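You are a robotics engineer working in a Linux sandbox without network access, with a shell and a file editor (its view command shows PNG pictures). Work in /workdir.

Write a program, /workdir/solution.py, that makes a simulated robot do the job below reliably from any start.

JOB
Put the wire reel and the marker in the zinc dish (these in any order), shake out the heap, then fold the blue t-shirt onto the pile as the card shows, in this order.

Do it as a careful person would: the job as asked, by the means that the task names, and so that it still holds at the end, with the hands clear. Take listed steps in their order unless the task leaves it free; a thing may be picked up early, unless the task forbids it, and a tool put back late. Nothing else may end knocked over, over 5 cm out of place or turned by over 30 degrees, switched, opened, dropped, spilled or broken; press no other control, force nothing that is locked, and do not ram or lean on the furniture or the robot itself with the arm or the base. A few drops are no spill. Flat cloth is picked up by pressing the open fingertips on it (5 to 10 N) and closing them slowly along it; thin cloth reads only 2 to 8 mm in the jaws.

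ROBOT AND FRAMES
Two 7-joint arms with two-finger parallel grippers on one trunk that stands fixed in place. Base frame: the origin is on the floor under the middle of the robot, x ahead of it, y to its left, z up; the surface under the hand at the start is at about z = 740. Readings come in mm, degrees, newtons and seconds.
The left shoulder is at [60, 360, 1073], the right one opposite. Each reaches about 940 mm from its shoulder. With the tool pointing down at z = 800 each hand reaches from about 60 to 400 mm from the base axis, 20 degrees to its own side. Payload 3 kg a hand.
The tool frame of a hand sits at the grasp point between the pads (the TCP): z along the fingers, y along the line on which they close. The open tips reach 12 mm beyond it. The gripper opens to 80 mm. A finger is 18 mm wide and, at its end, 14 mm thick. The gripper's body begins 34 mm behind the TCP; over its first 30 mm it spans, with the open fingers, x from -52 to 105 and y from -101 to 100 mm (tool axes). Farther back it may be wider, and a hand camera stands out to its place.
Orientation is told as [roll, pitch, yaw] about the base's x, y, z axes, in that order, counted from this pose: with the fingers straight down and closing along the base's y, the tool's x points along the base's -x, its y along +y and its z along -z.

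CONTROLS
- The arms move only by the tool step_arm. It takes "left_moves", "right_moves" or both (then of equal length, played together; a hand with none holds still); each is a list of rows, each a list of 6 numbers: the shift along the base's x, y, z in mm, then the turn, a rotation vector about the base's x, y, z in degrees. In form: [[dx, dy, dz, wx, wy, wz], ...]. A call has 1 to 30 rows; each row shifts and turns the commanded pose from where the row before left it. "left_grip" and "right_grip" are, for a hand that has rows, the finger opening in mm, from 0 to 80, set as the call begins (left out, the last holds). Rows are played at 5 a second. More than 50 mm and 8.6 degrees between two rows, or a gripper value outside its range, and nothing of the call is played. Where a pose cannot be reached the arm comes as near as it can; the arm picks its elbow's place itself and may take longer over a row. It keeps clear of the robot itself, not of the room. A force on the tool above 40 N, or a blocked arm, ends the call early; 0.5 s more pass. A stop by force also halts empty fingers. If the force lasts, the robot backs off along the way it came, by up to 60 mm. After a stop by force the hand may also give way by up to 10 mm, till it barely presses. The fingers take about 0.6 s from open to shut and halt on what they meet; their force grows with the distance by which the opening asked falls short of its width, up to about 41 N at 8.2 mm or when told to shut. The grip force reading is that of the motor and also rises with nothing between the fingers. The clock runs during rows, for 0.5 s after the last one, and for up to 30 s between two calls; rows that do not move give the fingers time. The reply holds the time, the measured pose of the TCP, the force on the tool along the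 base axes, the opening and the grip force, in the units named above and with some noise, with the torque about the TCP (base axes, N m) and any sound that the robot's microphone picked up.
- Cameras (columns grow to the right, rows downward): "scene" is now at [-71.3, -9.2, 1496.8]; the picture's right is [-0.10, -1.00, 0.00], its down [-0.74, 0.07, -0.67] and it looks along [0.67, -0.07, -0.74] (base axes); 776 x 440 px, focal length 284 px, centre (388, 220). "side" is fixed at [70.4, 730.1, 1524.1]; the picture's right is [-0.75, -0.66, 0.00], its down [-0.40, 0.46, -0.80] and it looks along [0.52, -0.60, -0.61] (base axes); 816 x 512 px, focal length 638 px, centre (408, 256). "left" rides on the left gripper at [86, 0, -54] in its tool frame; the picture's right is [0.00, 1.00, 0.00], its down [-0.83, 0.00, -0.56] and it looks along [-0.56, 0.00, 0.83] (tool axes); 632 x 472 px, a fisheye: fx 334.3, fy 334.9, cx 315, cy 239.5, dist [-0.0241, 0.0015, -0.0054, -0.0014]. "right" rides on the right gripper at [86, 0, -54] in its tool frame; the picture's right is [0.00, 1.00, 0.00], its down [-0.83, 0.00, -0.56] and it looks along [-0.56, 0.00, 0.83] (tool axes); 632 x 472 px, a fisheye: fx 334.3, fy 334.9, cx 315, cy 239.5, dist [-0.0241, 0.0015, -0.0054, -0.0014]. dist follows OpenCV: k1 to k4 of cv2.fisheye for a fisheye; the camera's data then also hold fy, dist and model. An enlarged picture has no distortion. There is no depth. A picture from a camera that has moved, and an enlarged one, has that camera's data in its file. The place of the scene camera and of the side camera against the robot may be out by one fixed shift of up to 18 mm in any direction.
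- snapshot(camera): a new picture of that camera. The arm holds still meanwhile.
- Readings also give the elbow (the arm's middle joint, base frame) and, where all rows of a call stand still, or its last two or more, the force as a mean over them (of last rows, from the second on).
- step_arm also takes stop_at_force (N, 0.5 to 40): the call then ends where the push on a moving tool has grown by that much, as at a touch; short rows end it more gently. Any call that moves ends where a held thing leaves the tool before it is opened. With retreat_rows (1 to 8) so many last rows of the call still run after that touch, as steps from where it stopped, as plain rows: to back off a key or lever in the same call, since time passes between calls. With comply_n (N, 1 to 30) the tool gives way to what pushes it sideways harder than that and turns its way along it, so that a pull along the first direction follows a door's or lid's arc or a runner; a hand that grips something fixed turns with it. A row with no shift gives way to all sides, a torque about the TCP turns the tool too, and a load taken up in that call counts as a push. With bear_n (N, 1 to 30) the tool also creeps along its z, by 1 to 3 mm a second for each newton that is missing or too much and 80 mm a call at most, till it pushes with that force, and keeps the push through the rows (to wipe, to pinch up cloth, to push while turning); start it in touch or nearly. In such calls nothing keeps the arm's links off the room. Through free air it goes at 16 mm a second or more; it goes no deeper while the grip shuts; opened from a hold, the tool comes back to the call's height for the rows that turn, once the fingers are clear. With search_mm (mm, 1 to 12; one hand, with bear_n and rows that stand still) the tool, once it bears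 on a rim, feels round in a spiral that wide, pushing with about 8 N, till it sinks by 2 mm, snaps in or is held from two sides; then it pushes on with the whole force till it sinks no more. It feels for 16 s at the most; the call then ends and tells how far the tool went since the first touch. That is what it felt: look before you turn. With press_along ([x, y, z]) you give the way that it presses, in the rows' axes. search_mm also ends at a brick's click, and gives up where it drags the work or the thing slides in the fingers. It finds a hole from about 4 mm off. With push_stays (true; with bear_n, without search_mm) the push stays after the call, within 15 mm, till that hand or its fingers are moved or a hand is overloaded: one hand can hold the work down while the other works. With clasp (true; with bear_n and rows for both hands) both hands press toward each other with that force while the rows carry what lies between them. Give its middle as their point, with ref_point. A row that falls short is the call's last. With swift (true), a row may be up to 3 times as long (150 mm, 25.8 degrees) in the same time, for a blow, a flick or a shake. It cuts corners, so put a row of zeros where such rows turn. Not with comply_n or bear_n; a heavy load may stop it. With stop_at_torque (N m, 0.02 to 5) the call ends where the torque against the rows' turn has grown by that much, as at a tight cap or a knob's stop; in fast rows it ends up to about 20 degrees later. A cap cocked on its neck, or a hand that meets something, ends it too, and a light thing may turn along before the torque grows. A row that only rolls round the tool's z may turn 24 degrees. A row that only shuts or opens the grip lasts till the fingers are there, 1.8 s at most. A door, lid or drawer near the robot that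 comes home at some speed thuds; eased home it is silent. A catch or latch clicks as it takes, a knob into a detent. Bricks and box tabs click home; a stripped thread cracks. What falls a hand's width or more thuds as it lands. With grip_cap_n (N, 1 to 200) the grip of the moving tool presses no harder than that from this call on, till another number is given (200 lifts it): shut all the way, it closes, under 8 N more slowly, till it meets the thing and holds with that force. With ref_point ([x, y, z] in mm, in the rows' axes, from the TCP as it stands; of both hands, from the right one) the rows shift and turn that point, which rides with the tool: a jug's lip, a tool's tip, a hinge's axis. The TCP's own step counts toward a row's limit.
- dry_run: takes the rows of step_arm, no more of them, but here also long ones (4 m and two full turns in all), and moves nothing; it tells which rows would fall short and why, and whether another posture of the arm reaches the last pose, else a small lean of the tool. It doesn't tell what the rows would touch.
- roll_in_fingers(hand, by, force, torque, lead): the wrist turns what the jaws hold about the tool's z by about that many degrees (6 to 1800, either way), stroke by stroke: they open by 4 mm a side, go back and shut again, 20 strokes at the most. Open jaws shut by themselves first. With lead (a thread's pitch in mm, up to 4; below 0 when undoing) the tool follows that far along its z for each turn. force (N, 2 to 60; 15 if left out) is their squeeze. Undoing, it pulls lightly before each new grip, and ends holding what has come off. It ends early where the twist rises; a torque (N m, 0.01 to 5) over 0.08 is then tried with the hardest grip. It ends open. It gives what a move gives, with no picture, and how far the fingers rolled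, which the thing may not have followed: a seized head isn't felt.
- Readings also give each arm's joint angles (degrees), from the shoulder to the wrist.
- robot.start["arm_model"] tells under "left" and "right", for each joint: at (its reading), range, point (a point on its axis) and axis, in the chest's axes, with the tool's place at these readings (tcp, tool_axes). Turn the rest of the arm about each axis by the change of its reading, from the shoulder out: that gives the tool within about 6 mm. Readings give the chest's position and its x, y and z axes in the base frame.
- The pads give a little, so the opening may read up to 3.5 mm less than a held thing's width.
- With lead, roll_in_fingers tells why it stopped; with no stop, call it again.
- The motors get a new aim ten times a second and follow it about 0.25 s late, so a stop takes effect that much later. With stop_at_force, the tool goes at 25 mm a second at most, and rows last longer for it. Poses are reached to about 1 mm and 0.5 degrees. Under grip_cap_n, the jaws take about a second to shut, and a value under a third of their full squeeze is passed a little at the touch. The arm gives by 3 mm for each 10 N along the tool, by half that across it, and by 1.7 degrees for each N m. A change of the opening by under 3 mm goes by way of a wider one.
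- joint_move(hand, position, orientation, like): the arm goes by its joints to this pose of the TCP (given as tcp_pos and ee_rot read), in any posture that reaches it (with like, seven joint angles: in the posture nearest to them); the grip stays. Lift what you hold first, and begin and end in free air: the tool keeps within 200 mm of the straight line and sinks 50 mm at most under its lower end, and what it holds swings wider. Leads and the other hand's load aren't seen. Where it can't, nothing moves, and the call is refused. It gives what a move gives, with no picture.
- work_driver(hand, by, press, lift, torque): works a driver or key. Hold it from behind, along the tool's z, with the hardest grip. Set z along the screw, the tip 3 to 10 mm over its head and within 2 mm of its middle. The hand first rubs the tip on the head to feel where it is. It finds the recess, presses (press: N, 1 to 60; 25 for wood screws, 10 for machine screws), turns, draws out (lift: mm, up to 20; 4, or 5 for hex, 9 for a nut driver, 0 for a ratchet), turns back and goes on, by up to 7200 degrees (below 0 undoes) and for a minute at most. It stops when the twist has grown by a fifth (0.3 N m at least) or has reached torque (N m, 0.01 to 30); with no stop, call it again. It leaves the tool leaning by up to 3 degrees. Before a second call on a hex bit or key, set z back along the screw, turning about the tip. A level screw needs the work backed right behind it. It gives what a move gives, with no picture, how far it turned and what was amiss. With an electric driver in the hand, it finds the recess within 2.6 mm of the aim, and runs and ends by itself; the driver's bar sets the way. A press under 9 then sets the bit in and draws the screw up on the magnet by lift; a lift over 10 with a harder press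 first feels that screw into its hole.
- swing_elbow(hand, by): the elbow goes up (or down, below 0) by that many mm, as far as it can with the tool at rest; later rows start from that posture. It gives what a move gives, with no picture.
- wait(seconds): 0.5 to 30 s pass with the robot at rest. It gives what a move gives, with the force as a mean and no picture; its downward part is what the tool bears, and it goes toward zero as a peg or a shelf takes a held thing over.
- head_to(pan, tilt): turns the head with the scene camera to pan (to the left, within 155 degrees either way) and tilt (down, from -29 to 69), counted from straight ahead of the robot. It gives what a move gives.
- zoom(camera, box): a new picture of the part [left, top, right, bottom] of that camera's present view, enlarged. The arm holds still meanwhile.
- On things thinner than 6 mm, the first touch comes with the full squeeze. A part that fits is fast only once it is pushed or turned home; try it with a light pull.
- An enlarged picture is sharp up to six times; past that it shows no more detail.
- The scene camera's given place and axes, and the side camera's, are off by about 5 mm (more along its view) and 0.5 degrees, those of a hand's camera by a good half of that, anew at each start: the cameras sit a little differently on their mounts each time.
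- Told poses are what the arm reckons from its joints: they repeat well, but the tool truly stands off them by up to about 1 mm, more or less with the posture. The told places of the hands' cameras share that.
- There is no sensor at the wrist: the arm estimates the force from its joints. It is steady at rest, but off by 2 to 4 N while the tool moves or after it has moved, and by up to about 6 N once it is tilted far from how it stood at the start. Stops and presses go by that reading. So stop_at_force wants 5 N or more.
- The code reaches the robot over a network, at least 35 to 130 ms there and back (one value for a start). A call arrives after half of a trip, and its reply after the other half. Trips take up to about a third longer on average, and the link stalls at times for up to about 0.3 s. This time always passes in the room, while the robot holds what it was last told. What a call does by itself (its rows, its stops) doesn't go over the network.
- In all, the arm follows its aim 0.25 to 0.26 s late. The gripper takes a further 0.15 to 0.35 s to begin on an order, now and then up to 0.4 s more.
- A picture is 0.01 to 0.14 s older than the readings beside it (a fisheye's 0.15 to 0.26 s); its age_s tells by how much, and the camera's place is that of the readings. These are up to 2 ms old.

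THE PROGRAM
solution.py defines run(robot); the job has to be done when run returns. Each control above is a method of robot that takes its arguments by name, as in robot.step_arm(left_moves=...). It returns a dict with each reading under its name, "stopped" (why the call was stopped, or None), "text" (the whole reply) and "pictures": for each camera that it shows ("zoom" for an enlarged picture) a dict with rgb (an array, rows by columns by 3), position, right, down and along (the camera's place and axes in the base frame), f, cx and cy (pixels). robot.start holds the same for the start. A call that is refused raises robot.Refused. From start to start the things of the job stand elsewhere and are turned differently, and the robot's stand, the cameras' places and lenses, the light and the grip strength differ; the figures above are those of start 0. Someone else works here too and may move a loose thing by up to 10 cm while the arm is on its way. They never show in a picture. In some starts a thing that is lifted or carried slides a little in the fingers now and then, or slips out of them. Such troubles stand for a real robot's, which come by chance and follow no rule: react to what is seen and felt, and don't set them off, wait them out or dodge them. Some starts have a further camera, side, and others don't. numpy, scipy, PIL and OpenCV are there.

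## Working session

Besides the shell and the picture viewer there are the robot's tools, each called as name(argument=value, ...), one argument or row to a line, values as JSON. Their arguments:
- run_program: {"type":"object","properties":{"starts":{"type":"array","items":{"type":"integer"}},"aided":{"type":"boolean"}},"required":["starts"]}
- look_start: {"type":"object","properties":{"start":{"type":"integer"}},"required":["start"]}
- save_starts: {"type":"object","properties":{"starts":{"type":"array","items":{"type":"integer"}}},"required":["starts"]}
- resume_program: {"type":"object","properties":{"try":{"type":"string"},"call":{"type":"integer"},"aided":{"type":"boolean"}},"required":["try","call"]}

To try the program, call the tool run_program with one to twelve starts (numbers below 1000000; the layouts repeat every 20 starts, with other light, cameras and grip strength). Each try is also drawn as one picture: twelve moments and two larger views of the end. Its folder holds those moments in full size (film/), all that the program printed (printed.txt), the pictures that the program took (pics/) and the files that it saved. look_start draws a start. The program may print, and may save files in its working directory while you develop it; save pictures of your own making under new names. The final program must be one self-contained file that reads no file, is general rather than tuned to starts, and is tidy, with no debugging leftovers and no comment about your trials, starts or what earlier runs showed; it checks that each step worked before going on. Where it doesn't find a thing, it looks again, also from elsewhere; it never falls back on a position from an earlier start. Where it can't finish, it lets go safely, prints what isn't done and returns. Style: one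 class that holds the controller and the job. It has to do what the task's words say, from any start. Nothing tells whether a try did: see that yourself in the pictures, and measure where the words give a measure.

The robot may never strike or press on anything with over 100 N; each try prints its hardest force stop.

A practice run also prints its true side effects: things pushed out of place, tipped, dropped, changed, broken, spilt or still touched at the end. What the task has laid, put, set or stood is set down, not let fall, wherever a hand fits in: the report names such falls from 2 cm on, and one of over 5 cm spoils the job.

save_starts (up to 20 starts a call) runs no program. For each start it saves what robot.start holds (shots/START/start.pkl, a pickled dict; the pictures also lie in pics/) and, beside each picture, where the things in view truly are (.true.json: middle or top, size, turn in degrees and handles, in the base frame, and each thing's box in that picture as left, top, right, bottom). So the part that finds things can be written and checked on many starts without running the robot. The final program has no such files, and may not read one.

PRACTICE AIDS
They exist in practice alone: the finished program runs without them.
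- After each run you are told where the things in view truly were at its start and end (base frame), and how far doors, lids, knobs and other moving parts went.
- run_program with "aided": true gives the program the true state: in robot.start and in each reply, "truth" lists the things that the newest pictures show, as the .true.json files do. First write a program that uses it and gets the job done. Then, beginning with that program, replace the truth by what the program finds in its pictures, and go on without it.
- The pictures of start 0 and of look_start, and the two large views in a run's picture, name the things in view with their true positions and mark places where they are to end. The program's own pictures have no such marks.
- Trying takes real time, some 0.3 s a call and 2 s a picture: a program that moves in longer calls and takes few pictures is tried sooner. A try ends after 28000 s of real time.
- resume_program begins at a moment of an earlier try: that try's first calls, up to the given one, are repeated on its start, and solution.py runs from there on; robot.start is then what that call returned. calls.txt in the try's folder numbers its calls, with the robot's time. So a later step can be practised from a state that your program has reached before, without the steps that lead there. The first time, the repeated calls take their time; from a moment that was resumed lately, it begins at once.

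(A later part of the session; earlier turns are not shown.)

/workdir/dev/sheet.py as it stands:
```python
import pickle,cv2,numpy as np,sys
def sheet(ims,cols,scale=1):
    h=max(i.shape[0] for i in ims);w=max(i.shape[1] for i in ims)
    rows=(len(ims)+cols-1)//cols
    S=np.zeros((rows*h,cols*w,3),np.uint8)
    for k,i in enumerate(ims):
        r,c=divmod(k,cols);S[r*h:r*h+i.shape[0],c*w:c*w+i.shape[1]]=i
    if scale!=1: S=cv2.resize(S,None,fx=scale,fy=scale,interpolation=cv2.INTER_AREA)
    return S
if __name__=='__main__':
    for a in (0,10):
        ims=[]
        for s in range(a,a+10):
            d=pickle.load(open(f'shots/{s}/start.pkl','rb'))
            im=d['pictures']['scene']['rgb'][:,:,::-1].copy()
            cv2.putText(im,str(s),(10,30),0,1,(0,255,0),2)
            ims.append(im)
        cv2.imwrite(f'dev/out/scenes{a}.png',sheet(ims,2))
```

```bash
cd /workdir; cut -c1-200 runs/014_start1/log.txt | sed 's/ r\[[^]]*\]//g; s/ F[-0-9,]*//g' | head -90; ls runs/014_start1/pics | head -40; cat dev/sim/ex.py dev/sim/u1.py dev/sim/f3.py dev/sim/vs.sh
```

```text
#1 t1.3|1 open_by_collar head_to 
#2 t3.1|2 rest<grab_heap 5  l:330,210,1400 w80.0 q[8,-34,11,100,7,113,20] r:330,-210,1400 w80.0 q[18,-33,6,100,4,113,24]
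#3 t5.4|4 grab_heap<open_by_collar 5  r:499,-51,982 w80.0 q[19,5,16,127,-2,48,36]
#4 t7.5|7 grab_heap<open_by_collar 1  r:500,-50,981 w0.0 q[19,5,16,127,-2,48,36]
#5 t10.4|10 carry<take_lowest 10  l:520,330,1080 w80.0 q[16,-16,-12,134,-4,61,-54] r:600,0,1500 w0.0 q[21,12,17,52,-5,79,2]
#6 t0.0|11 take_lowest<open_by_collar snapshot scene
     shirt 503,-147,743 477,-43,742 621,-134,752 436,-122,741 527,56,744 top 884 open 0.12
#7 t12.9|13 repose<side_picture joint_move  l:690,276,1085 w80.0 q[-4,32,-8,82,59,104,-125]
#8 t0.0|15 side_picture<take_lowest snapshot left
#9 t15.7|17 repose<side_picture joint_move  l:501,272,1085 w80.0 q[-12,-20,3,150,78,67,-125]
#10 t0.0|19 side_picture<take_lowest snapshot left
#11 t17.1|20 carry<take_lowest 4  l:542,-51,1108 w80.0 q[9,3,24,125,101,44,-125]
#12 t18.9|22 take_lowest<open_by_collar 1  l:542,-51,1108 w0.0 q[9,3,24,125,101,44,-125]
#13 t21.0|23 carry<take_lowest 5  r:519,-280,1168 w0.0 q[7,-17,3,123,1,74,-25]
#14 t22.5|25 take_lowest<open_by_collar 1  r:519,-280,1168 w80.0 q[7,-17,3,123,1,74,-24]
#15 t25.3|27 carry<take_lowest 8  l:600,1,1600 w0.0 q[18,11,20,49,-7,63,2] r:421,-350,1079 w80.0 q[4,-34,-2,150,-1,64,-31]
#16 t26.7|28 carry<shake 4  l:603,0,1596 w0.0 q[18,11,20,49,-7,63,3]
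#17 t28.2|30 carry<take_neck 4  l:596,0,1415 w0.0 q[18,11,20,61,-5,83,2]
#18 t31.7|33 repose<side_picture joint_move  r:723,-263,1170 w80.0 q[-20,45,22,54,45,111,-108]
#19 t0.0|36 side_picture<find_neck snapshot right
#20 t34.3|38 repose<side_picture joint_move  r:590,-290,1170 w80.0 q[-31,-1,19,118,64,89,-119]
#21 t0.0|40 side_picture<find_neck snapshot right
#22 t36.3|42 repose<side_picture joint_move  r:455,-251,1169 w80.0 q[-1,-42,0,157,78,55,-105]
#23 t0.0|44 side_picture<find_neck snapshot right
#24 t41.1|48 carry<take_neck 8  l:600,0,1410 w0.0 q[82,24,-73,59,30,88,118]
#25 t44.8|52 repose<side_picture joint_move  r:723,-263,1165 w80.0 q[-19,45,21,55,46,111,-109]
#26 t0.0|53 side_picture<find_neck snapshot right
#27 t47.4|56 repose<side_picture joint_move  r:589,-290,1166 w80.0 q[-25,-1,12,118,64,88,-119]
#28 t49.4|59 repose<side_picture joint_move  r:455,-251,1165 w80.0 q[-1,-42,0,158,78,55,-105]
#29 t52.8|62 repose<take_neck joint_move  r:729,-192,960 w80.0 q[-8,50,10,73,55,93,-126]
#30 t53.9|64 carry<take_neck 3  r:679,-54,960 w80.0 q[-1,43,15,87,60,79,-126]
#31 t55.3|66 take_neck<open_by_collar 1  r:679,-54,961 w0.0 q[-1,43,15,87,60,79,-126]
#32 t58.0|68 carry<spread 7  l:520,226,1429 w0.0 q[99,-13,-68,68,-14,112,36] r:520,-227,1430 w0.0 q[2,-4,12,69,1,111,-94]
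#33 t59.4|69 carry<shake 4  l:517,225,1432 w0.0 q[99,-13,-67,68,-14,112,36] r:514,-227,1434 w0.0 q[3,-4,12,69,1,110,-94]
#34 t61.9|72 carry<lay 8  l:896,225,1428 w0.0 q[164,-49,-116,40,-63,39,37] r:897,-227,1426 w0.0 q[4,38,10,44,-9,30,-98]
#35 t66.4|76 carry<lay 15  l:290,226,790 w0.0 q[129,-21,-112,163,-41,37,69] r:290,-226,790 w0.0 q[5,6,23,165,-6,29,-76]
#36 t67.6|78 let_go<open_by_collar 1  l:290,226,790 w40.0 q[129,-21,-112,163,-41,37,69] r:290,-226,790 w40.0 q[5,6,23,165,-6,29,-76]
#37 t68.9|79 let_go<open_by_collar 1  l:290,226,879 w40.0 q[92,-36,-71,164,-39,60,70] r:290,-227,880 w40.0 q[8,-17,24,166,9,50,-87]
#38 t71.4|80 rest<look 8  l:330,209,1400 w80.0 q[91,-43,-28,98,-22,119,59] r:330,-211,1400 w80.0 q[-23,-40,25,99,18,117,5]
#39 t74.5|83 repose<rest joint_move  l:330,209,1400 w80.0 q[10,-34,10,100,6,113,21]
#40 t76.6|85 pinch<pinch_pair 7  l:765,229,760 w44.2 q[8,55,3,82,-4,44,-34] r:764,-228,760 w44.2 q[-9,58,25,81,-30,48,-19]
#41 t77.6|86 pinch<pinch_pair 2  l:765,229,758 w44.2 q[8,55,3,82,-4,44,-34] r:764,-228,756 w44.2 q[-9,59,25,81,-30,47,-19]
#42 t79.5|89 pinch<pinch_pair 1  l:765,229,757 w0.0 q[8,55,3,82,-4,44,-34] r:764,-228,754 w0.0 q[-9,59,25,81,-30,47,-19]
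#43 t81.8|91 carry<spread 9  l:519,230,1430 w0.0 q[8,-4,8,70,1,110,-31] r:520,-228,1430 w0.0 q[-23,-5,35,69,3,110,-32]
#44 t82.8|92 carry<spread 2  l:521,232,1431 w0.0 q[8,-3,7,68,1,112,-31] r:520,-233,1431 w0.0 q[-23,-4,35,68,3,112,-32]
#45 t84.2|94 carry<shake 4  l:515,232,1434 w0.0 q[8,-4,7,68,1,111,-31] r:515,-233,1433 w0.0 q[-21,-4,33,68,3,111,-32]
#46 t87.6|96 carry<swap_hands 14  l:290,-1,759 w0.0 q[40,24,12,147,-24,10,119] r:740,-1,760 w0.0 q[10,68,28,64,-34,52,-93]
#47 t89.0|98 let_go<swap_hands 1  l:291,0,759 w40.0 q[40,24,12,147,-24,10,119] r:740,-1,759 w40.0 q[10,68,28,65,-34,52,-93]
#48 t90.7|99 let_go<swap_hands 1  l:291,-1,848 w40.0 q[34,7,22,151,-7,23,105] r:740,-1,849 w40.0 q[7,58,31,70,-32,55,-93]
#49 t93.3|102 rest<swap_hands 9  l:330,209,1400 w80.0 q[38,-33,-5,100,-3,113,33] r:330,-210,1400 w80.0 q[-20,-39,24,99,17,116,7]
#50 t96.2|105 pinch<pinch_pair 7  l:735,0,761 w44.2 q[33,62,-7,68,8,46,-21] r:285,-1,760 w44.2 q[-64,-36,134,143,68,27,-35]
#51 t97.2|106 pinch<pinch_pair 2  l:735,0,758 w44.2 q[33,63,-7,68,8,46,-21] r:284,0,756 w44.2 q[-65,-36,135,142,69,27,-36]
#52 t99.0|108 pinch<pinch_pair 1  l:735,0,757 w0.0 q[33,63,-7,68,8,46,-21] r:284,0,755 w0.0 q[-65,-37,135,142,69,27,-36]
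#53 t101.1|110 carry<swap_hands 6  l:669,160,1149 w0.0 q[36,15,-20,88,6,78,15] r:351,-160,1150 w0.0 q[-5,-45,31,141,22,80,-77]
#54 t103.0|112 carry<spread 5  l:520,232,1431 w0.0 q[37,-4,-19,69,-2,111,27] r:520,-232,1430 w0.0 q[-11,-4,24,69,2,111,-96]
#55 t105.4|113 carry<lay 8  l:892,232,1430 w0.0 q[18,36,-17,47,16,29,12] r:893,-231,1431 w0.0 q[-2,36,19,47,-18,29,-94]
#56 t109.1|117 carry<lay 15  l:260,231,770 w0.0 q[42,10,-8,165,4,31,40] r:259,-232,769 w0.0 q[-7,12,34,165,-17,32,-66]
#57 t110.3|118 let_go<open_by_hem 1  l:261,232,770 w40.0 q[42,10,-8,165,4,31,40] r:259,-232,770 w40.0 q[-6,12,34,165,-17,32,-65]
#58 t111.3|119 let_go<open_by_hem 1  l:260,232,860 w40.0 q[41,-11,-9,166,-2,53,44] r:260,-231,860 w40.0 q[-2,-13,38,166,10,53,-85]
#59 t113.5|122 rest<look 8  l:330,210,1400 w80.0 q[45,-33,-8,100,-5,113,36] r:330,-210,1400 w80.0 q[-33,-43,28,99,22,119,0]
#60 t115.5|123 repose<rest joint_move  r:330,-210,1400 w80.0 q[10,-34,10,100,6,113,21]
   collar [821, 0, 180] 1.2943748 100.0
#61 t117.7|125 pinch<pinch_pair 7  l:749,190,761 w44.2 q[30,56,-20,84,24,45,-66] r:749,-189,760 w44.2 q[11,53,4,84,-4,42,-51]
#62 t118.6|126 pinch<pinch_pair 2  l:748,190,758 w44.2 q[30,56,-20,84,24,44,-66] r:748,-189,757 w44.2 q[11,54,4,85,-5,42,-51]
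#63 t120.5|128 pinch<pinch_pair 1  l:748,190,756 w0.0 q[30,56,-20,84,24,44,-66] r:748,-189,754 w0.0 q[11,54,4,84,-5,42,-51]
#64 t122.9|130 carry<spread 9  l:520,190,1430 w0.0 q[45,-4,-23,69,-2,108,-46] r:520,-190,1429 w0.0 q[10,-4,9,70,1,108,-47]
#65 t124.3|132 carry<shake 4  l:515,191,1433 w0.0 q[42,-4,-20,69,-2,108,-46] r:515,-190,1434 w0.0 q[10,-3,9,68,1,109,-47]
#66 t126.8|135 carry<lay 8  l:913,190,1369 w0.0 q[22,43,-24,43,24,31,-64] r:913,-190,1368 w0.0 q[8,41,6,44,-6,30,-54]
#67 t130.5|138 carry<lay 15  l:268,190,761 w0.0 q[53,12,-11,166,10,18,-35] r:268,-190,762 w0.0 q[19,12,16,166,-15,19,-17]
#68 t131.9|139 let_go<open_by_shoulders 1  l:268,190,761 w40.0 q[53,12,-11,166,10,18,-35] r:268,-190,762 w40.0 q[19,12,16,166,-15,19,-17]
#69 t133.5|141 let_go<open_by_shoulders 1  l:268,190,852 w40.0 q[55,-10,-17,166,-5,43,-24] r:269,-191,851 w40.0 q[19,-10,22,166,6,43,-32]
#70 t136.2|143 rest 6  l:329,210,1399 w80.0 q[36,-33,-4,100,-2,113,32] r:330,-209,1400 w80.0 q[3,-35,14,100,9,114,18]
000_left.json
000_left.png
000_right.json
000_right.png
000_scene.json
000_scene.png
000_side.json
000_side.png
007_scene.json
007_scene.png
009_left.json
009_left.png
012_left.json
012_left.png
023_right.json
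023_right.png
026_right.json
026_right.png
028_right.json
028_right.png
032_right.json
032_right.png
import sys,os,time,copy
sys.path.insert(0,'/workdir/dev/sim');from world import *
from sheet import sheet
def loadjob(parts=None):
    import glob
    src=''.join(open(f).read() for f in sorted(glob.glob('/workdir/dev/p/[a-y]_*.py')))
    g={'__name__':'job','P':lambda *a:print(*[np.round(x).astype(int).tolist() if isinstance(x,np.ndarray) else round(x,1) if isinstance(x,float) else x for x in a])};open('/tmp/job_all.py','w').write(src);exec(compile(src,'/tmp/job_all.py','exec'),g);return g
G=loadjob();globals().update({k:v for k,v in G.items() if k not in('project','__name__','__builtins__')})
def disp(im): return np.ascontiguousarray(im[::-1,::-1])
def px(p): c=to_cells(p);return (int(GRID.shape[1]-1-c[1]),int(GRID.shape[0]-1-c[0]))
def edges(r,n=300):
    """top view with the true boundary drawn: red top edge, green hem, yellow sleeve ends"""
    im=r.view(at=(600,r.off*.5-60,740),half=440,n=n);P=r.c.P;U=r.c.UV
    f=lambda p:(int(n*.65-(p[1]-r.off*.5+60)*n/880),int(n/2-(p[0]-600)*n/880))
    for uv,col in[((76,0),(0,0,255)),((216,70),(255,0,255)),((369,188),(0,255,255)),((280,312),(0,160,160)),((245,680),(0,255,0))]:
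        for s in(1,-1): cv2.circle(im,f(r.at(s*uv[0],uv[1])),3,col,-1)
    return im
def clear(r):
    for o in r.obj.values(): o['p']=r.dish+[0,0,10]
    j=Job(r);j.lane=min(0,max(-70,r.pile[1]+140+515));j.taken|=(GRID[...,1]<r.pile[1]+152)&(GRID[...,0]<680)|(GRID[...,1]<-330+r.off)&(GRID[...,0]>850);return j
class Trace:
    """prints calls and keeps a film"""
    def __init__(s,r,verbose=1): s.r=r;s.start=r.start;s.Refused=Refused;s.v=verbose;s.film=[];s.n=0
    def __getattr__(s,name):
        def f(**k):
            r=s.r;n0=len(r.notes);o=getattr(r,name)(**k);s.n+=1;fr=sys._getframe(1);st=[]
            while fr and len(st)<2:
                if fr.f_code.co_name not in('call','move','carry','stand','snapshot','<listcomp>','<dictcomp>','<module>'): st.append(fr.f_code.co_name)
                fr=fr.f_back
            hs=[h for h in HS if h+'_moves' in k];I=lambda v:','.join('%d'%round(x) for x in v)
            if hs and (s.v or len(r.notes)>n0):
                print(f'#{s.n} {r.t:.0f} {"<".join(st)}',*[f"{h[0]}:{I(r.p[h])}"+(f" [{I(r.c.UV[r.pin[h][0],:2].mean(0))}]" if r.pin[h] is not None else '') for h in hs],*r.notes[n0:][:2])
            if hs and s.v:
                c=dict(position=np.array([1040,420,1560.]),f=150,cx=100,cy=100);c['along']=unit([420,-30,1120]-c['position']);c['right']=unit(np.cross(c['along'],[0,0,1]));c['down']=np.cross(c['along'],c['right'])
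                im=r.render(c,(200,200)).clip(0,255).astype(np.uint8)[:,:,::-1].copy();cv2.putText(im,str(s.n),(3,14),0,.5,(0,255,0),1);s.film.append(im)
            return o
        return f
SV=[];_sv=G['side_view']
def side_view_spy(picture,top,width=210.):
    P_,m,seen=_sv(picture,top,width);im=(255*(sample(picture,P_)[0][:,:,::-1]/255.)**.65).astype(np.uint8).copy()
    cv2.drawContours(im,cv2.findContours(m.astype(np.uint8),0,1)[0],-1,(0,255,0),1)
    for p,w in spikes(P_,m,seen):
        i,j=np.unravel_index(np.linalg.norm(P_-p,axis=2).argmin(),m.shape);cv2.circle(im,(int(j),int(i)),4,(0,0,255),1);cv2.putText(im,'%d'%w,(int(j)+5,int(i)),0,.4,(0,255,255),1)
    SV.append(im[:300,:200]);return P_,m,seen
G['side_view']=side_view_spy
from ex import *
ims=[];V=int(os.environ.get('V',0))
for st in map(int,sys.argv[2:]):
    t0=time.time();os.makedirs(f'/tmp/p{st}',exist_ok=True);os.system(f'rm -f /tmp/p{st}/*');r=Robot(st,c=18,out=f'/tmp/p{st}');j=clear(r);j.robot=T=Trace(r,V);j.first=HANDS[st%2];j.away=st%4>1;j.hold_u=190;step=j.open_by_collar;row=[]
    try:
        while step:
            n=step.__name__;step=step();row.append(edges(r,220));print(st,n,round(r.t))
    except Failed as e: print(st,n,'FAILED',e,round(r.t));row.append(edges(r,220))
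    ims+=(row+[row[0]*0]*3)[:3];print(round(time.time()-t0),'s')
cv2.imwrite(f'/workdir/dev/out/a{sys.argv[1]}.png',sheet(T.film[:27],9) if V else sheet(ims,6))
if SV: cv2.imwrite('/workdir/dev/out/sv.png',sheet(SV[:24],12))
from ex import *
ims=[]
def arc(j,h,a,b,height,yaw,n=6):
    return [j.aim(h,a+(b-a)*(1-np.cos(t))/2,756+height*np.sin(t)**.8+6*t/np.pi,yaw) for t in np.linspace(0,np.pi-1e-6,n+1)[1:]]
for var in sys.argv[2:]:
    t0=time.time();r=Robot(3,flat=(540,0,180,-1),c=18);r.c.keep=4;r.c.cmax=.3;j=clear(r);F=np.array([200,0,0.]);j.rest()
    sg=1 if r.at(245,680)[1]>0 else -1
    def fold(hs,uv,to,height,close,over=0):
        pts={h:r.at(sg*SIDE[h]*uv[0],uv[1])[:2] for h in hs}
        ok=j.pinch({h:j.aim(h,pts[h],TABLE,j.yaw_for(h,pts[h],close*SIDE[h])) for h in hs},44)
        j.move({h:arc(j,h,pts[h],place(F,[to[0]*SIDE[h],to[1]]),height,None) for h in hs},40);j.stand(hs,1,30);j.move({h:[j.raised(h,120)] for h in hs});j.rest();r.wait(.5)
        ims.append(edges(r,230));print(var,uv,ok,[r.at(sg*SIDE[hs[0]]*u,v)[:2].round().tolist() for u,v in((245,680),(245,480),(245,275),(369,188),(216,70))])
    if var=='a':
        fold(HANDS,(232,667),(55,667),70,0);fold(['left'],(315,245),(-35,245),130,0);fold(['right'],(315,245),(-35,245),130,0)
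    if var=='b':
        fold(['left'],(315,245),(-35,245),130,0);fold(['right'],(315,245),(-35,245),130,0);fold(HANDS,(232,667),(55,667),70,0)
    if var=='c':
        fold(HANDS,(232,450),(55,450),70,0);fold(['left'],(315,245),(-35,245),130,0);fold(['right'],(315,245),(-35,245),130,0);fold(HANDS,(232,667),(55,667),70,0)
    if var=='d':
        fold(HANDS,(232,290),(55,290),80,0);fold(['left'],(315,245),(-35,245),130,0);fold(['right'],(315,245),(-35,245),130,0);fold(HANDS,(232,667),(55,667),70,0)
    if var in'ab': ims.append(ims[-1]*0)
    print(time.time()-t0,r.notes[:3])
cv2.imwrite(f'/workdir/dev/out/a{sys.argv[1]}.png',sheet(ims,4))
python3 -c "
import cv2,sys,numpy as np;a=np.vstack([cv2.imread('/workdir/dev/out/a%s.png'%k) for k in sys.argv[2:]]);f=float(sys.argv[1]);cv2.imwrite('/workdir/dev/out/a.png',cv2.resize(a,None,fx=f,fy=f,interpolation=cv2.INTER_AREA))" "$@"
```

```bash
cd /workdir; cat dev/sim/world.py; cat dev/sheet.py; ls runs
```

```text
"""Stand-in for the robot: same calls, rough physics."""
import numpy as np,cv2,json,pickle,os,sys
from scipy.spatial.transform import Rotation as Rot
from cloth import *
sys.path.insert(0,'/workdir/dev')
from cam import project
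R0=np.diag([-1.,1,-1]);HS=('left','right');TICK=24*DT
def rv(v): return cv2.Rodrigues(np.asarray(v,float))[0]
def vr(R): return Rot.from_matrix(R).as_rotvec()
def rz(a): return rv([0,0,np.radians(a)])
MODEL=pickle.load(open('/workdir/shots/3/start.pkl','rb'))['arm_model']
class Arm:
    def __init__(s,h):
        m=MODEL[h];s.at=np.radians(m['at']);s.pt=np.array(m['point'])+[0,0,1073];s.ax=np.array(m['axis']);s.ax/=np.linalg.norm(s.ax,axis=1)[:,None]
        s.tcp=np.array(m['tcp'])+[0,0,1073];s.R=Rot.from_matrix(np.array(m['tool_axes']).T).as_matrix();s.lim=np.radians(m['range'])
    def fk(s,q):
        R=np.eye(3);t=np.zeros(3);P=[];A=[]
        for p,a,d in zip(s.pt,s.ax,q-s.at):
            w=R@p+t;P.append(w);A.append(R@a);R=R@rv(a*d);t=w-R@p
        return R@s.tcp+t,R@s.R,np.array(P),np.array(A)
    def ik(s,q,p,R,n=25,pull=.03):
        q=q.copy();home=np.radians([0,-10,0,120,0,66,0])
        for k in range(n):
            t,Q,P,A=s.fk(q);e=np.r_[p-t,vr(R@Q.T)*300]
            if k>2 and abs(e).max()<.2: break
            J=np.r_[np.cross(A,t-P).T,A.T*300]
            for _ in range(2):
                Ji=J.T@np.linalg.inv(J@J.T+np.eye(6)*(60+np.linalg.norm(e)*30));d=Ji@e
                if k<2:
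                    u=(q-s.lim.mean(1))/(np.ptp(s.lim,axis=1)/2)
                    d+=(np.eye(7)-Ji@J)@((home-q)*[1,1,1,0,.5,0,.2]*pull-u**9*.5)
                out=(q+d<s.lim[:,0])|(q+d>s.lim[:,1])
                if not out.any(): break
                J[:,out]=0
            q=np.clip(q+d*min(1,.3/abs(d).max()),s.lim[:,0],s.lim[:,1])
        return q
def quad(o,a,b,col,step=60):
    o,a,b=[np.array(v,float) for v in(o,a,b)];n,m=[max(1,int(np.linalg.norm(v)/step)) for v in(a,b)]
    P=(o+np.linspace(0,1,n+1)[:,None,None]*a+np.linspace(0,1,m+1)[None,:,None]*b).reshape(-1,3)
    i=(np.arange(n)[:,None]*(m+1)+np.arange(m)).ravel();T=np.r_[np.c_[i,i+1,i+m+1],np.c_[i+1,i+m+2,i+m+1]]
    N=np.cross(a,b);sh=.6+.4*abs(N[2])/np.linalg.norm(N)
    return P,T,np.tile([*(np.array(col)*sh),0],(len(P),1))
def cube(c,h,R,col,step=60):
    M=[]
    for k in range(3):
        a,b,n=[R[:,(k+j)%3]*h[(k+j)%3] for j in range(3)]
        M+=[quad(c-a-b+n*e,2*a,2*b,col,step) for e in(1,-1)]
    return M
def tube(a,b,r,col,cap=1):
    a,b=np.array(a,float),np.array(b,float);d=b-a;L=np.linalg.norm(d);d/=L;u=np.cross(d,[.3,.5,.81]);u/=np.linalg.norm(u);v=np.cross(d,u)
    pr=[(-r*cap,0),(-.7*r*cap,.7*r)]+[(x,r) for x in np.linspace(0,L,5)]+[(L+.7*r*cap,.7*r),(L+r*cap,0)];t=np.linspace(0,2*np.pi,17)
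    P=np.concatenate([a+d*x+q*(np.cos(t)[:,None]*u+np.sin(t)[:,None]*v) for x,q in pr]);i=(np.arange(8)[:,None]*17+np.arange(16)).ravel()
    return P,np.r_[np.c_[i,i+1,i+17],np.c_[i+1,i+18,i+17]],np.tile([*col,0.],(len(P),1))
def join(M):
    o=np.cumsum([0]+[len(m[0]) for m in M])
    return np.concatenate([m[0] for m in M]),np.concatenate([m[1]+k for m,k in zip(M,o)]),np.concatenate([m[2] for m in M])
BLUE=(66,72,84)
TEX=np.zeros((700,800,3),np.uint8);TEX[:]=BLUE;cv2.ellipse(TEX,(400,175),(17,27),0,0,360,(215,135,35),-1);cv2.putText(TEX,'METAL SHOP',(330,240),0,.75,(205,200,195),4)
class Refused(Exception): pass
class Robot:
    Refused=Refused
    def __init__(s,start,aided=False,out=None,flat=None,slip=0,c=13):
        s.rng=g=np.random.default_rng(start);s.aided=aided;s.out=out;s.k=0;s.t=0;s.slip=slip;s.notes=[]
        d=pickle.load(open(f'/workdir/shots/{start%20}/start.pkl','rb'));tr={t['name']:t for t in json.load(open(f'/workdir/shots/{start%20}/pics/000_scene.true.json'))['things']}
        s.off=off={0:-100,8:-100,9:-100,16:-100,18:-100,4:-200}.get(start%20,0)
        s.arm={h:Arm(h) for h in HS};s.q={h:np.radians(d[h+'_joint angles']) for h in HS}
        s.p={};s.R={}
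        for h in HS: s.p[h],s.R[h]=s.arm[h].fk(s.q[h])[:2]
        s.w={h:80. for h in HS};s.want=dict(s.w);s.pin={h:None for h in HS};s.held={h:None for h in HS};s.F={h:np.zeros(3) for h in HS};s.closing={h:None for h in HS}
        s.pan,s.tilt=d['head pan, tilt'];s.f=g.uniform(264,361);s.gain=g.uniform(.75,1.2)*g.uniform(.95,1.05,3)
        v=g.normal(size=3);s.err={'scene':(v/np.linalg.norm(v)*g.uniform(0,18)+g.normal(0,3,3),rv(g.normal(0,.005,3)))}
        for h in HS: s.err[h]=(g.normal(0,1.6,3),rv(g.normal(0,.003,3)))
        s.obj={n:dict(p=np.array(tr.get(n,{'centre':p})['centre'],float),R=rz(tr.get(n,{'yaw':80})['yaw']),h=np.array(hh)) for n,p,hh in(('wire reel',[400,170+off,754],[24,24,14]),('marker',[420,-290+off,749],[55,9,9]))}
        s.pile=np.array([g.uniform(451,473),g.uniform(-576,-552)+off,760]);s.pR=rz(g.uniform(-1,2));s.dish=np.array([763,-525+off,744.])
        s.c=C=Cloth(c=c);C.keep=0;C.cmax=.06;C.mu=.45;s.awake=0
        s.fixed=[box([640,-110+off,700],[400,640,42]),box(s.pile,[186,143,21],s.pR),box([640,-800+off,1000],[600,50,500]),box([1110,0,1000],[50,1200,600]),box([-40,0,700],[200,600,42]),box([640,900+off,700],[400,330,42]),box([677,470+off,760],[85,85,30])]
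        if flat is not None:
            x,y,a,face=flat;C.P[:,:3]=np.c_[340-C.UV[:,1],-C.UV[:,0]*face,C.P[:,2]*0]@rz(a).T+[x,y,742.1]
        else: s.heap(start,np.array(tr['blue t-shirt']['centre'][:2]))
        C.O[:]=C.P;normals(C.P,C.N,C.n,C.T,C.TU,len(C.T))
        o=off;M=[quad([240,-750+o,740],[800,0,0],[0,1280,0],(150,110,89),40),quad([1060,-750+o,0],[0,2500,0],[0,0,2500],(215,150,130)),quad([-500,-752+o,0],[1560,0,0],[0,0,2500],(190,130,112)),quad([-500,-750+o,0],[1560,0,0],[0,2500,0],(70,62,58),100),
           quad([-300,-520,740],[460,0,0],[0,1040,0],(62,60,58)),quad([240,530+o,740],[800,0,0],[0,1200,0],(100,93,88)),quad([840,-700+o,742],[0,390,0],[120,0,280],(235,220,190)),quad([400,594+o,750],[320,0,0],[0,240,0],(225,170,90))]
        for k in range(4): M.append(quad([840+52+6,-400+o-k*85,742+135],[0,45,0],[25,0,60],(66,74,90)))
        M+=cube(np.array([677,470+o,760]),[85,85,30],rz(20),(190,70,60))+cube(s.dish-[0,0,2],[67,82,2],np.eye(3),(140,135,130))
        for a in(1,-1): M+=cube(s.dish+[a*66,0,10],[1,82,12],np.eye(3),(150,145,140))+cube(s.dish+[0,a*81,10],[67,1,12],np.eye(3),(150,145,140))
        M+=cube(s.pile+[8,0,-10],[180,143,10],s.pR,BLUE)+cube(s.pile+[-9,0,9],[177,143,9.5],s.pR,BLUE)
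        P,T,A=quad(s.pile+s.pR@[-186,143,19],s.pR@[354,0,0],s.pR@[0,-286,0],BLUE,20);L=(P-s.pile)@s.pR;M.append((P,T,np.c_[-L[:,1],186-L[:,0],L[:,0]*0+1,L[:,0]*0+1]))
        s.room=join(M);s.start=s.reply();s.start['arm_model']=MODEL;s.start['pictures']={c:s.picture(c) for c in('scene',)+HS}
    def heap(s,start,xy):
        C=s.c;f=f'/workdir/dev/sim/heap{start%40}.npy'
        if not os.path.exists(f):
            g=np.random.default_rng(start%40);C.P[:,:3]=np.c_[C.UV[:,0],C.UV[:,1],C.P[:,2]*0+1400];p=np.argsort(np.linalg.norm(C.UV-C.UV[g.integers(C.n)],axis=1))[:4]
            C.P[:,:2]-=C.P[p,:2].mean(0);C.O[:]=C.P;B=box([0,0,700],[900,900,42]);a=C.P[p,:3].copy();C.damp=1-4*DT;ph=g.uniform(0,7,2)
            for k in range(230): z=max(0,k-70)/160;C.advance(24,B,p,a+[40*np.sin(z*9+ph[0])*min(1,z*5),40*np.sin(z*7+ph[1])*min(1,z*5),400-990*z] if k else a+[0,0,0]) if k else C.P.__iadd__(np.array([0,0,400,0],f32)) is None or C.O.__iadd__(np.array([0,0,400,0],f32))
            for k in range(30): C.advance(24,B)
            P=C.P[:,:3].copy();P[:,:2]-=(P[:,:2].max(0)+P[:,:2].min(0))/2;P[:,:2]*=np.minimum(1,220/np.ptp(P[:,:2],axis=0));P[:,2]=742+(P[:,2]-742)*140/(P[:,2].max()-742);np.save(f,P);C.damp=1-.8*DT
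        C.P[:,:3]=np.load(f)+[*xy,0]
    def under(s,p,cloth=True):
        z=740 if 240<p[0]<1040 or p[0]<160 else 0
        L=(p-s.pile)@s.pR
        if abs(L[0])<190 and abs(L[1])<147: z=779
        if cloth:
            m=(np.hypot(*(s.c.P[:,:2]-p[:2]).T)<20)&(s.c.P[:,2]<p[2]+10);z+=min(14,m.sum()/6.4*2)
        return z
    def floor(s,h,p,R):
        """lowest height of the TCP"""
        w=s.w[h]/2;tips=np.array([[a*9,b*(w+e),12] for a in(1,-1) for b in(1,-1) for e in(0,10)]+[[a,b,-34] for a in(-40,40) for b in(-100,100)]+[[105,0,-54]])@R.T
        t=tips[tips[:,2].argmin()];return s.under(p+t*[1,0,0])-t[2]
    def tick(s,pose):
        C=s.c;B=list(s.fixed);pins=[];tg=[]
        for h in HS:
            p0=s.p[h]
            if h in pose: s.p[h],s.R[h]=pose[h]
            p,R=s.p[h],s.R[h];s.fingers(h)
            if s.held[h]: n,lp,lR=s.held[h];s.obj[n].update(p=p+R@lp,R=R@lR)
            if s.awake<=0 and h in pose and np.linalg.norm(C.P[:,:3]-p,axis=1).min()<15 and s.want[h]<s.w[h]: s.awake=1
            if s.pin[h] is not None:
                i,a,b,t0=s.pin[h];f=min(1,(s.t-t0)/.6);pins.append(i);tg.append((a+(b-a)*f)@R.T+p);s.awake=1.2
                if s.slip and p[2]>830 and s.rng.random()<s.slip*TICK: s.pin[h]=None;s.w[h]=0;s.slipped=True;s.notes.append(f'slip {h} {s.t:.0f}')
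            elif p[2]>790:
                for e in(1,-1): B.append(box(p0+R@[0,e*(s.w[h]/2+9),-14],[10,9,22],R,.3,(p-p0)/24))
            B.append(box(p0+R@[0,0,-80],[34,100,42],R,.3,(p-p0)/24))
        if s.awake>0:
            C.advance(24,np.concatenate(B),np.concatenate(pins) if pins else None,np.concatenate(tg) if pins else None)
            if C.speed/DT<60: s.awake-=TICK
            else: s.awake-=TICK/3
        s.t+=TICK
        for h in HS: s.F[h]=np.zeros(3)
        if len(pins)==2:
            d=s.p['left']-s.p['right'];L=np.linalg.norm(d);G=np.linalg.norm(C.UV[pins[0]][:,None]-C.UV[pins[1]],axis=2).min();D=np.linalg.norm(tg[0][:,None]-tg[1],axis=2).min()
            F=max(0,D-G*1.01-3)*.35;s.F={'left':-d/L*F,'right':d/L*F}
            if F>35: h=HS[s.rng.integers(2)];s.pin[h]=None;s.w[h]=0;s.notes.append(f'torn out {h} {s.t:.0f}')
    def fingers(s,h):
        w,want,p,R,C=s.w[h],s.want[h],s.p[h],s.R[h],s.c
        if want>w+.5:
            if s.pin[h] is not None and want>8: s.pin[h]=None;s.awake=1.2
            if s.held[h]:
                o=s.obj[s.held[h][0]];z=(744 if abs(o['p']-s.dish)[:2].max()<70 else 740)+o['h'][2];s.notes.append(f"set {s.held[h][0]} fall {o['p'][2]-z:.0f}");o['p'][2]=z;s.held[h]=None
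            s.w[h]=min(want,w+130*TICK);s.closing[h]=None
        elif want<w-.01:
            if s.closing[h] is None:
                s.closing[h]=0
                for n,o in s.obj.items():
                    L=(o['p']-p)@R
                    if abs(L[0])<o['h'][0]*.8 and abs(L[1])<w/2 and abs(L[2])<20: L[1]=0;s.held[h]=(n,L,R.T@o['R']);s.closing[h]=o['h'][1]*2-1
                if want<8 and not s.held[h] and s.pin[h] is None:
                    L=(C.P[:,:3].astype(float)-p)@R;press=p[2]<s.floor(h,p,R)+3
                    if press:
                        up=R.T@[0,0,1];ax=np.cross([0,1,0],up);ax/=np.linalg.norm(ax);hh=(L-[0,0,12])@up;m=(abs((L-[0,0,12])@ax)<12)&(abs(L[:,1])<w/2+7)&(hh<45)
                    else: m=(abs(L[:,0])<12)&(abs(L[:,1])<w/2+3)&(L[:,2]<14)&(L[:,2]>-34)
                    i=np.nonzero(m)[0]
                    if len(i):
                        a=L[i];b=a.copy()
                        if press:
                            hh=np.clip(hh[i]-hh[i].min(),0,14);y=a[:,1];lo,hi=y.min(),y.max();tent=np.minimum(y-lo if lo<-w/2+10 else 99,hi-y if hi>w/2-10 else 99)+0*y
                            if tent.min()<90: b[:,1]=y*.15+np.sign(y)*hh*.7;b+=up*(tent*.8)[:,None]
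                            else: i=i[:0]
                        else: b[:,1]=(a[:,1]-a[:,1].mean())*min(1,10/(np.ptp(a[:,1])+.1))
                    if len(i): s.pin[h]=(i,a,b,s.t);s.closing[h]=min(9,2+len(i)*.12)
            s.w[h]=max(want,s.closing[h],w-130*TICK)
    def play(s,path,stop=None,bear=False):
        """path: per row (duration, {hand:(p,R)})"""
        hs=list(path[0][1]);K={h:[(s.p[h],s.R[h])]+[r[1][h] for r in path] for h in hs};T=np.r_[0,np.cumsum([r[0] for r in path])]
        V={h:[vr(b[1]@a[1].T) for a,b in zip(K[h],K[h][1:])] for h in hs};F0={h:np.linalg.norm(s.F[h]) for h in hs};why=None;t=0;end=T[-1]+.65
        while t<end:
            t+=TICK;pose={}
            u=np.interp(t-np.linspace(.08,.42,9),T,np.arange(len(T)))
            for h in hs:
                k=np.minimum(u.astype(int),len(T)-2);p=np.mean([K[h][j][0]+(K[h][j+1][0]-K[h][j][0])*(x-j) for j,x in zip(k,u)],0);x=u.mean();j=min(int(x),len(T)-2);R=rv(V[h][j]*(x-j))@K[h][j][1]
                if why: p,R=s.p[h],s.R[h]
                elif p[2]<860:
                    z=s.floor(h,p,R)
                    if bear: p[2]=max(z,s.p[h][2]-(0 if s.want[h]<s.w[h] and s.pin[h] is not None else 16*TICK))
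                    elif p[2]<z-(stop or 40)*.3 and p[2]<s.p[h][2]+1e-3 and s.pin[h] is None or p[2]<z-22:
                        why=f'stopped ({h} hand): touch';end=t+.5;p[2]=z+1
                        if not stop: s.notes.append(f'HIT {h} {s.t:.0f} {p.round()}')
                pose[h]=(p,R)
            s.tick(pose)
            if not why and any(np.linalg.norm(s.F[h])-F0[h]>(stop or 40) for h in hs): why='stopped: force';end=t+.5
            if getattr(s,'slipped',0) and not why: why='stopped: the held thing left the tool';end=t+.5
            s.slipped=False
            if t>=end and any(abs(s.w[h]-max(s.want[h],s.closing[h] or 0))>.1 for h in hs) and t<T[-1]+1.8: end=t+.1
        for h in hs:
            if s.p[h][2]<860 and s.p[h][2]<s.floor(h,s.p[h],s.R[h])+.5: s.F[h][2]+=7
            if why or bear: s.q[h]=s.arm[h].ik(s.q[h],s.p[h],s.R[h])
        return why
    def rows(s,k,dry=False):
        hs=[h for h in HS if k.get(h+'_moves') is not None];M={h:np.array(k[h+'_moves'],float) for h in hs};n=len(M[hs[0]]);f=3 if k.get('swift') else 1
        if not 1<=n<=30 or any(len(m)!=n for m in M.values()): raise Refused('rows')
        if not dry and any(np.linalg.norm(m[:,:3],axis=1).max()>50*f or np.linalg.norm(m[:,3:],axis=1).max()>8.6*f for m in M.values()): raise Refused('row too long')
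        if k.get('swift') and k.get('bear_n'): raise Refused('swift with bear')
        cur={h:(s.p[h],s.R[h]) for h in hs};q=dict(s.q);path=[];short={}
        for r in range(n):
            pose={};T=.2
            for h in hs:
                m=M[h][r];cur[h]=(cur[h][0]+m[:3],rv(np.radians(m[3:]))@cur[h][1]);pose[h]=cur[h]
                if m.any():
                    q1=s.arm[h].ik(q[h],*cur[h]);T=max(T,abs(q1-q[h]).max()/1.7);q[h]=q1;p,R=s.arm[h].fk(q1)[:2]
                    e=np.linalg.norm(p-cur[h][0])
                    if e>3: short[h]=f'{h} hand out of reach: row {r+1} short by {e:.0f} mm at {cur[h][0].round()} q{np.degrees(q1).round()}';pose[h]=(p,R)
                    if k.get('stop_at_force'): T=max(T,np.linalg.norm(m[:3])/25)
                elif path: pose[h]=path[-1][1][h]
            path.append((T,pose))
        return hs,path,q,list(short.values())
    def step_arm(s,**k):
        hs,path,q,short=s.rows(k);s.q=q
        for h in hs:
            g=k.get(h+'_grip')
            if g is not None:
                if not 0<=g<=80: raise Refused('grip')
                s.want[h]=g
                if s.pin[h] is None and not s.held[h]: s.closing[h]=None
        s.notes+=short
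        return s.reply(s.play(path,k.get('stop_at_force'),bool(k.get('bear_n'))),'\n'.join(short))
    def dry_run(s,**k): return dict(stopped=None,pictures={},text='\n'.join(s.rows(k,True)[3]))
    def joint_move(s,hand,position,orientation,like=None):
        a=s.arm[hand];R=Rot.from_euler('xyz',orientation,degrees=True).as_matrix()@R0;q0=s.q[hand];q=a.ik(q0 if like is None else np.radians(like),np.array(position,float),R,100,0)
        if np.linalg.norm(a.fk(q)[0]-position)>3: raise Refused('unreachable')
        n=int(abs(q-q0).max()/.2)+2;s.q[hand]=q
        return s.reply(s.play([(.2,{hand:a.fk(q0+(q-q0)*(k+1)/n)[:2]}) for k in range(n)]))
    def swing_elbow(s,hand,by): return s.wait(1)
    def wait(s,seconds):
        for _ in range(int(seconds/TICK)): s.tick({})
        return s.reply()
    def head_to(s,pan,tilt): s.pan,s.tilt=pan,tilt;return s.wait(1.3)
    def bare(s): return {k:v for k,v in s.wait(.08).items() if k in('stopped','text','truth')}
    def snapshot(s,camera): o=s.bare();o['pictures']={camera:s.picture(camera)};return o
    def zoom(s,camera,box): o=s.bare();o['pictures']={'zoom':s.picture(camera,box)};return o
    def reply(s,why=None,text=''):
        o=dict(stopped=why,text=text+('\n'+why if why else ''),time_s=round(s.t,1),pictures={});o['head pan, tilt']=[s.pan,s.tilt];o['chest position']=[0,0,1073.];o['chest axes']=np.eye(3).tolist()
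        for h in HS:
            o.update({h+'_tcp_pos':s.p[h].round(1).tolist(),h+'_ee_rot':Rot.from_matrix(s.R[h]@R0).as_euler('xyz',degrees=True).round(1).tolist(),h+'_wrist_force':(s.F[h]+s.rng.normal(0,1,3)).round(1).tolist(),h+'_gripper_width':round(float(s.w[h]),1),h+'_gripper_force':30.*(s.want[h]<s.w[h]),h+'_joint angles':np.degrees(s.q[h]).round(1).tolist(),h+'_elbow':s.arm[h].fk(s.q[h])[2][3].round().tolist()})
        if s.aided:
            pt=lambda u,v:s.at(u,v).round().tolist();P=s.c.P
            o['truth']=[dict(name=n,centre=b['p'].tolist(),yaw=np.degrees(np.arctan2(b['R'][1,0],b['R'][0,0]))) for n,b in s.obj.items()]+[dict(name='odds dish',top=s.dish.tolist()),dict(name='folded blue t-shirt',centre=(s.pile+[0,0,9]).tolist(),yaw=-90+np.degrees(vr(s.pR)[2])),
                dict(name='blue t-shirt',centre=P[:,:3].mean(0).round().tolist(),own_corners=[pt(-245,680),pt(245,680),pt(350,215),pt(-350,215)],neck=pt(0,22),top_z=float(P[:,2].max().round()),lies_open=0)]
        return o
    def at(s,u,v): return s.c.P[np.hypot(s.c.UV[:,0]-u,s.c.UV[:,1]-v).argmin(),:3].astype(float)
    def camera(s,name):
        if name=='scene':
            a,t=np.radians([s.tilt-13.5,s.tilt]);Z=rz(s.pan)
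            return dict(position=[-164,0,1561.3]+Z@[114*np.cos(a),0,-114*np.sin(a)],right=Z@[0,-1,0],down=Z@[-np.sin(t),0,-np.cos(t)],along=Z@[np.cos(t),0,-np.sin(t)],f=s.f,cx=388.,cy=220.),(440,776)
        R=s.R[name]
        return dict(position=s.p[name]+R@[86,0,-54],right=R@[0,1,0],down=R@[-.8256,0,-.5643],along=R@[-.5643,0,.8256],f=334.3,fy=334.9,cx=315.,cy=239.5,dist=np.array([-.0241,.0015,-.0054,-.0014]),model='fisheye'),(472,632)
    def meshes(s,arms=True):
        C=s.c;M=[s.room]
        for n,o in s.obj.items(): M+=[tube(o['p']-o['R'][:,2]*14,o['p']+o['R'][:,2]*14,24,(215,95,30),0)] if n=='wire reel' else [tube(o['p']-o['R'][:,0]*55,o['p']+o['R'][:,0]*55,9,(215,170,30),0)]
        for h in HS*arms:
            p,R=s.p[h],s.R[h];P=s.arm[h].fk(s.q[h])[2];W=(225,218,212)
            M+=[tube(P[0]-[0,0,300],P[0],75,W),tube(P[0],P[2],66,W),tube(P[2],P[3],72,W),tube(P[3],P[4],56,W),tube(P[4],p-R[:,2]*210,50,W),tube(p-R[:,2]*210,p-R[:,2]*135,42,W)]+cube(p+R@[0,0,-72],[28,98,30],R,W,25)
            for e in(1,-1): M+=cube(p+R@[0,e*(s.w[h]/2+7),-2],[9,7,14],R,(45,42,42),10)+cube(p+R@[0,e*(s.w[h]/2+12),-29],[9,9,13],R,W,10)
        return M
    def render(s,c,shape,arms=True):
        C=s.c;Q=C.P[C.T,:3];n=np.cross(Q[:,1]-Q[:,0],Q[:,2]-Q[:,0]);front=((c['position']-Q[:,0])*n).sum(1)<0
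        N=C.N[C.T,:3];sh=.55+.55*abs(N@[-.45,.2,.87]);A=np.concatenate([C.UV[C.T,:2],sh[...,None],np.broadcast_to(np.where(front,1,2)[:,None,None],(len(Q),3,1))],2)
        P,T,A=join(s.meshes(arms)+[(Q.reshape(-1,3),np.arange(len(Q)*3).reshape(-1,3),A.reshape(-1,4))])
        d=P-c['position'];r=np.linalg.norm(d,axis=1);z=d@c['along'];S=np.zeros((len(P),4),f32);S[:,:2]=np.clip(project(c,P),-3000,4000);S[:,2]=np.where((z>r*.28)&(r>20),1000/r,-1)
        O=np.zeros((*shape,4),f32);O[...,:3]=(170,128,112);raster(S,A.astype(f32),np.ascontiguousarray(T,i32),len(T),np.zeros(shape,f32),O,shape[1],shape[0])
        im=O[...,:3].copy();m=O[...,3]>.5;o=O[m]
        im[m]=np.where(o[:,3:]<1.5,TEX[np.clip(o[:,1],0,699).astype(int),np.clip(o[:,0]+400,0,799).astype(int)],BLUE)*o[:,2:3]
        return im
    def picture(s,name,box=None):
        c,shape=s.camera(name)
        if box is not None:
            from cam import rays
            b=np.array(box,float).reshape(2,2)
            if name!='scene':
                r=rays(c,b);b=np.c_[r@c['right'],r@c['down']]/(r@c['along'])[:,None];c={k:v for k,v in c.items() if k not in('fy','dist','model')}
            else: b=(b-[c['cx'],c['cy']])/c['f']
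            f=min(shape[1]/np.ptp(b[:,0]),shape[1]/np.ptp(b[:,1]));shape=tuple(int(np.ptp(b[:,k])*f) for k in(1,0));c.update(f=f,cx=-b[0,0]*f,cy=-b[0,1]*f)
        dp,dR=s.err[name];t=dict(c);Bs=np.stack([c['right'],c['down'],c['along']],1);t['right'],t['down'],t['along']=(Bs@dR).T;t['position']=c['position']+(dp if name=='scene' else Bs@dp)
        im=cv2.GaussianBlur(s.render(t,shape),(0,0),.7)*s.gain+s.rng.normal(0,2,(*shape,3));c['rgb']=np.clip(im,0,255).astype(np.uint8);c['age_s']=.1;s.k+=1
        if s.out: cv2.imwrite(f'{s.out}/{s.k:03d}_{name}.jpg',c['rgb'][:,:,::-1])
        return c
    def view(s,at=None,half=480,n=420,side=False):
        at=np.array([600,-130+s.off,740.]) if at is None else np.array(at,float)
        c=dict(position=at+[0,0,6000],right=np.array([0,-1.,0]),down=np.array([-1.,0,0]),along=np.array([0,0,-1.]),f=6000*n/2/half,cx=n*.65,cy=n/2)
        if side: c.update(position=at+[-3000,0,1500],down=np.array([-.447,0,-.894]),along=np.array([.894,0,-.447]),f=3354*n/2/half)
        return s.render(c,(n,int(n*1.3)),False).clip(0,255).astype(np.uint8)[:,:,::-1].copy()
    def score(s):
        L=(s.c.P[:,:3]-s.pile)@s.pR;lo,hi=L.min(0),L.max(0);N=s.c.N[np.hypot(s.c.UV[:,0],s.c.UV[:,1]-200)<40,2].mean()
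        return dict(far=round(hi[0]-186),near=round(-186-lo[0]),left=round(hi[1]-143),right=round(-143-lo[1]),top=round(hi[2]-19),printup=round(-float(N),1),neck=((s.at(0,22)-s.pile)@s.pR)[:2].round().tolist(),indish=[bool(abs(o['p']-s.dish)[:2].max()<60) for o in s.obj.values()])
import pickle,cv2,numpy as np,sys
def sheet(ims,cols,scale=1):
    h=max(i.shape[0] for i in ims);w=max(i.shape[1] for i in ims)
    rows=(len(ims)+cols-1)//cols
    S=np.zeros((rows*h,cols*w,3),np.uint8)
    for k,i in enumerate(ims):
        r,c=divmod(k,cols);S[r*h:r*h+i.shape[0],c*w:c*w+i.shape[1]]=i
    if scale!=1: S=cv2.resize(S,None,fx=scale,fy=scale,interpolation=cv2.INTER_AREA)
    return S
if __name__=='__main__':
    for a in (0,10):
        ims=[]
        for s in range(a,a+10):
            d=pickle.load(open(f'shots/{s}/start.pkl','rb'))
            im=d['pictures']['scene']['rgb'][:,:,::-1].copy()
            cv2.putText(im,str(s),(10,30),0,1,(0,255,0),2)
            ims.append(im)
        cv2.imwrite(f'dev/out/scenes{a}.png',sheet(ims,2))
002_start3
003_start3
004_start0
004_start1
004_start2
004_start4
005_start1
006_start1
006_start2
007_start1
007_start10
007_start11
007_start12
007_start13
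007_start14
007_start15
007_start2
007_start3
007_start5
007_start6
007_start7
008_start1
008_start10
008_start11
008_start12
008_start13
008_start14
008_start2
008_start3
008_start4
008_start5
008_start6
008_start7
009_start1
009_start2
009_start7
010_start0
010_start1
010_start10
010_start11
010_start2
010_start3
010_start4
010_start5
010_start6
010_start7
010_start8
010_start9
011_start1
012_start0
012_start1
012_start11
012_start2
012_start3
012_start4
012_start5
012_start6
012_start8
012_start9
013_start0
013_start1
013_start2
013_start3
013_start4
014_start0
014_start1
014_start2
014_start3
```

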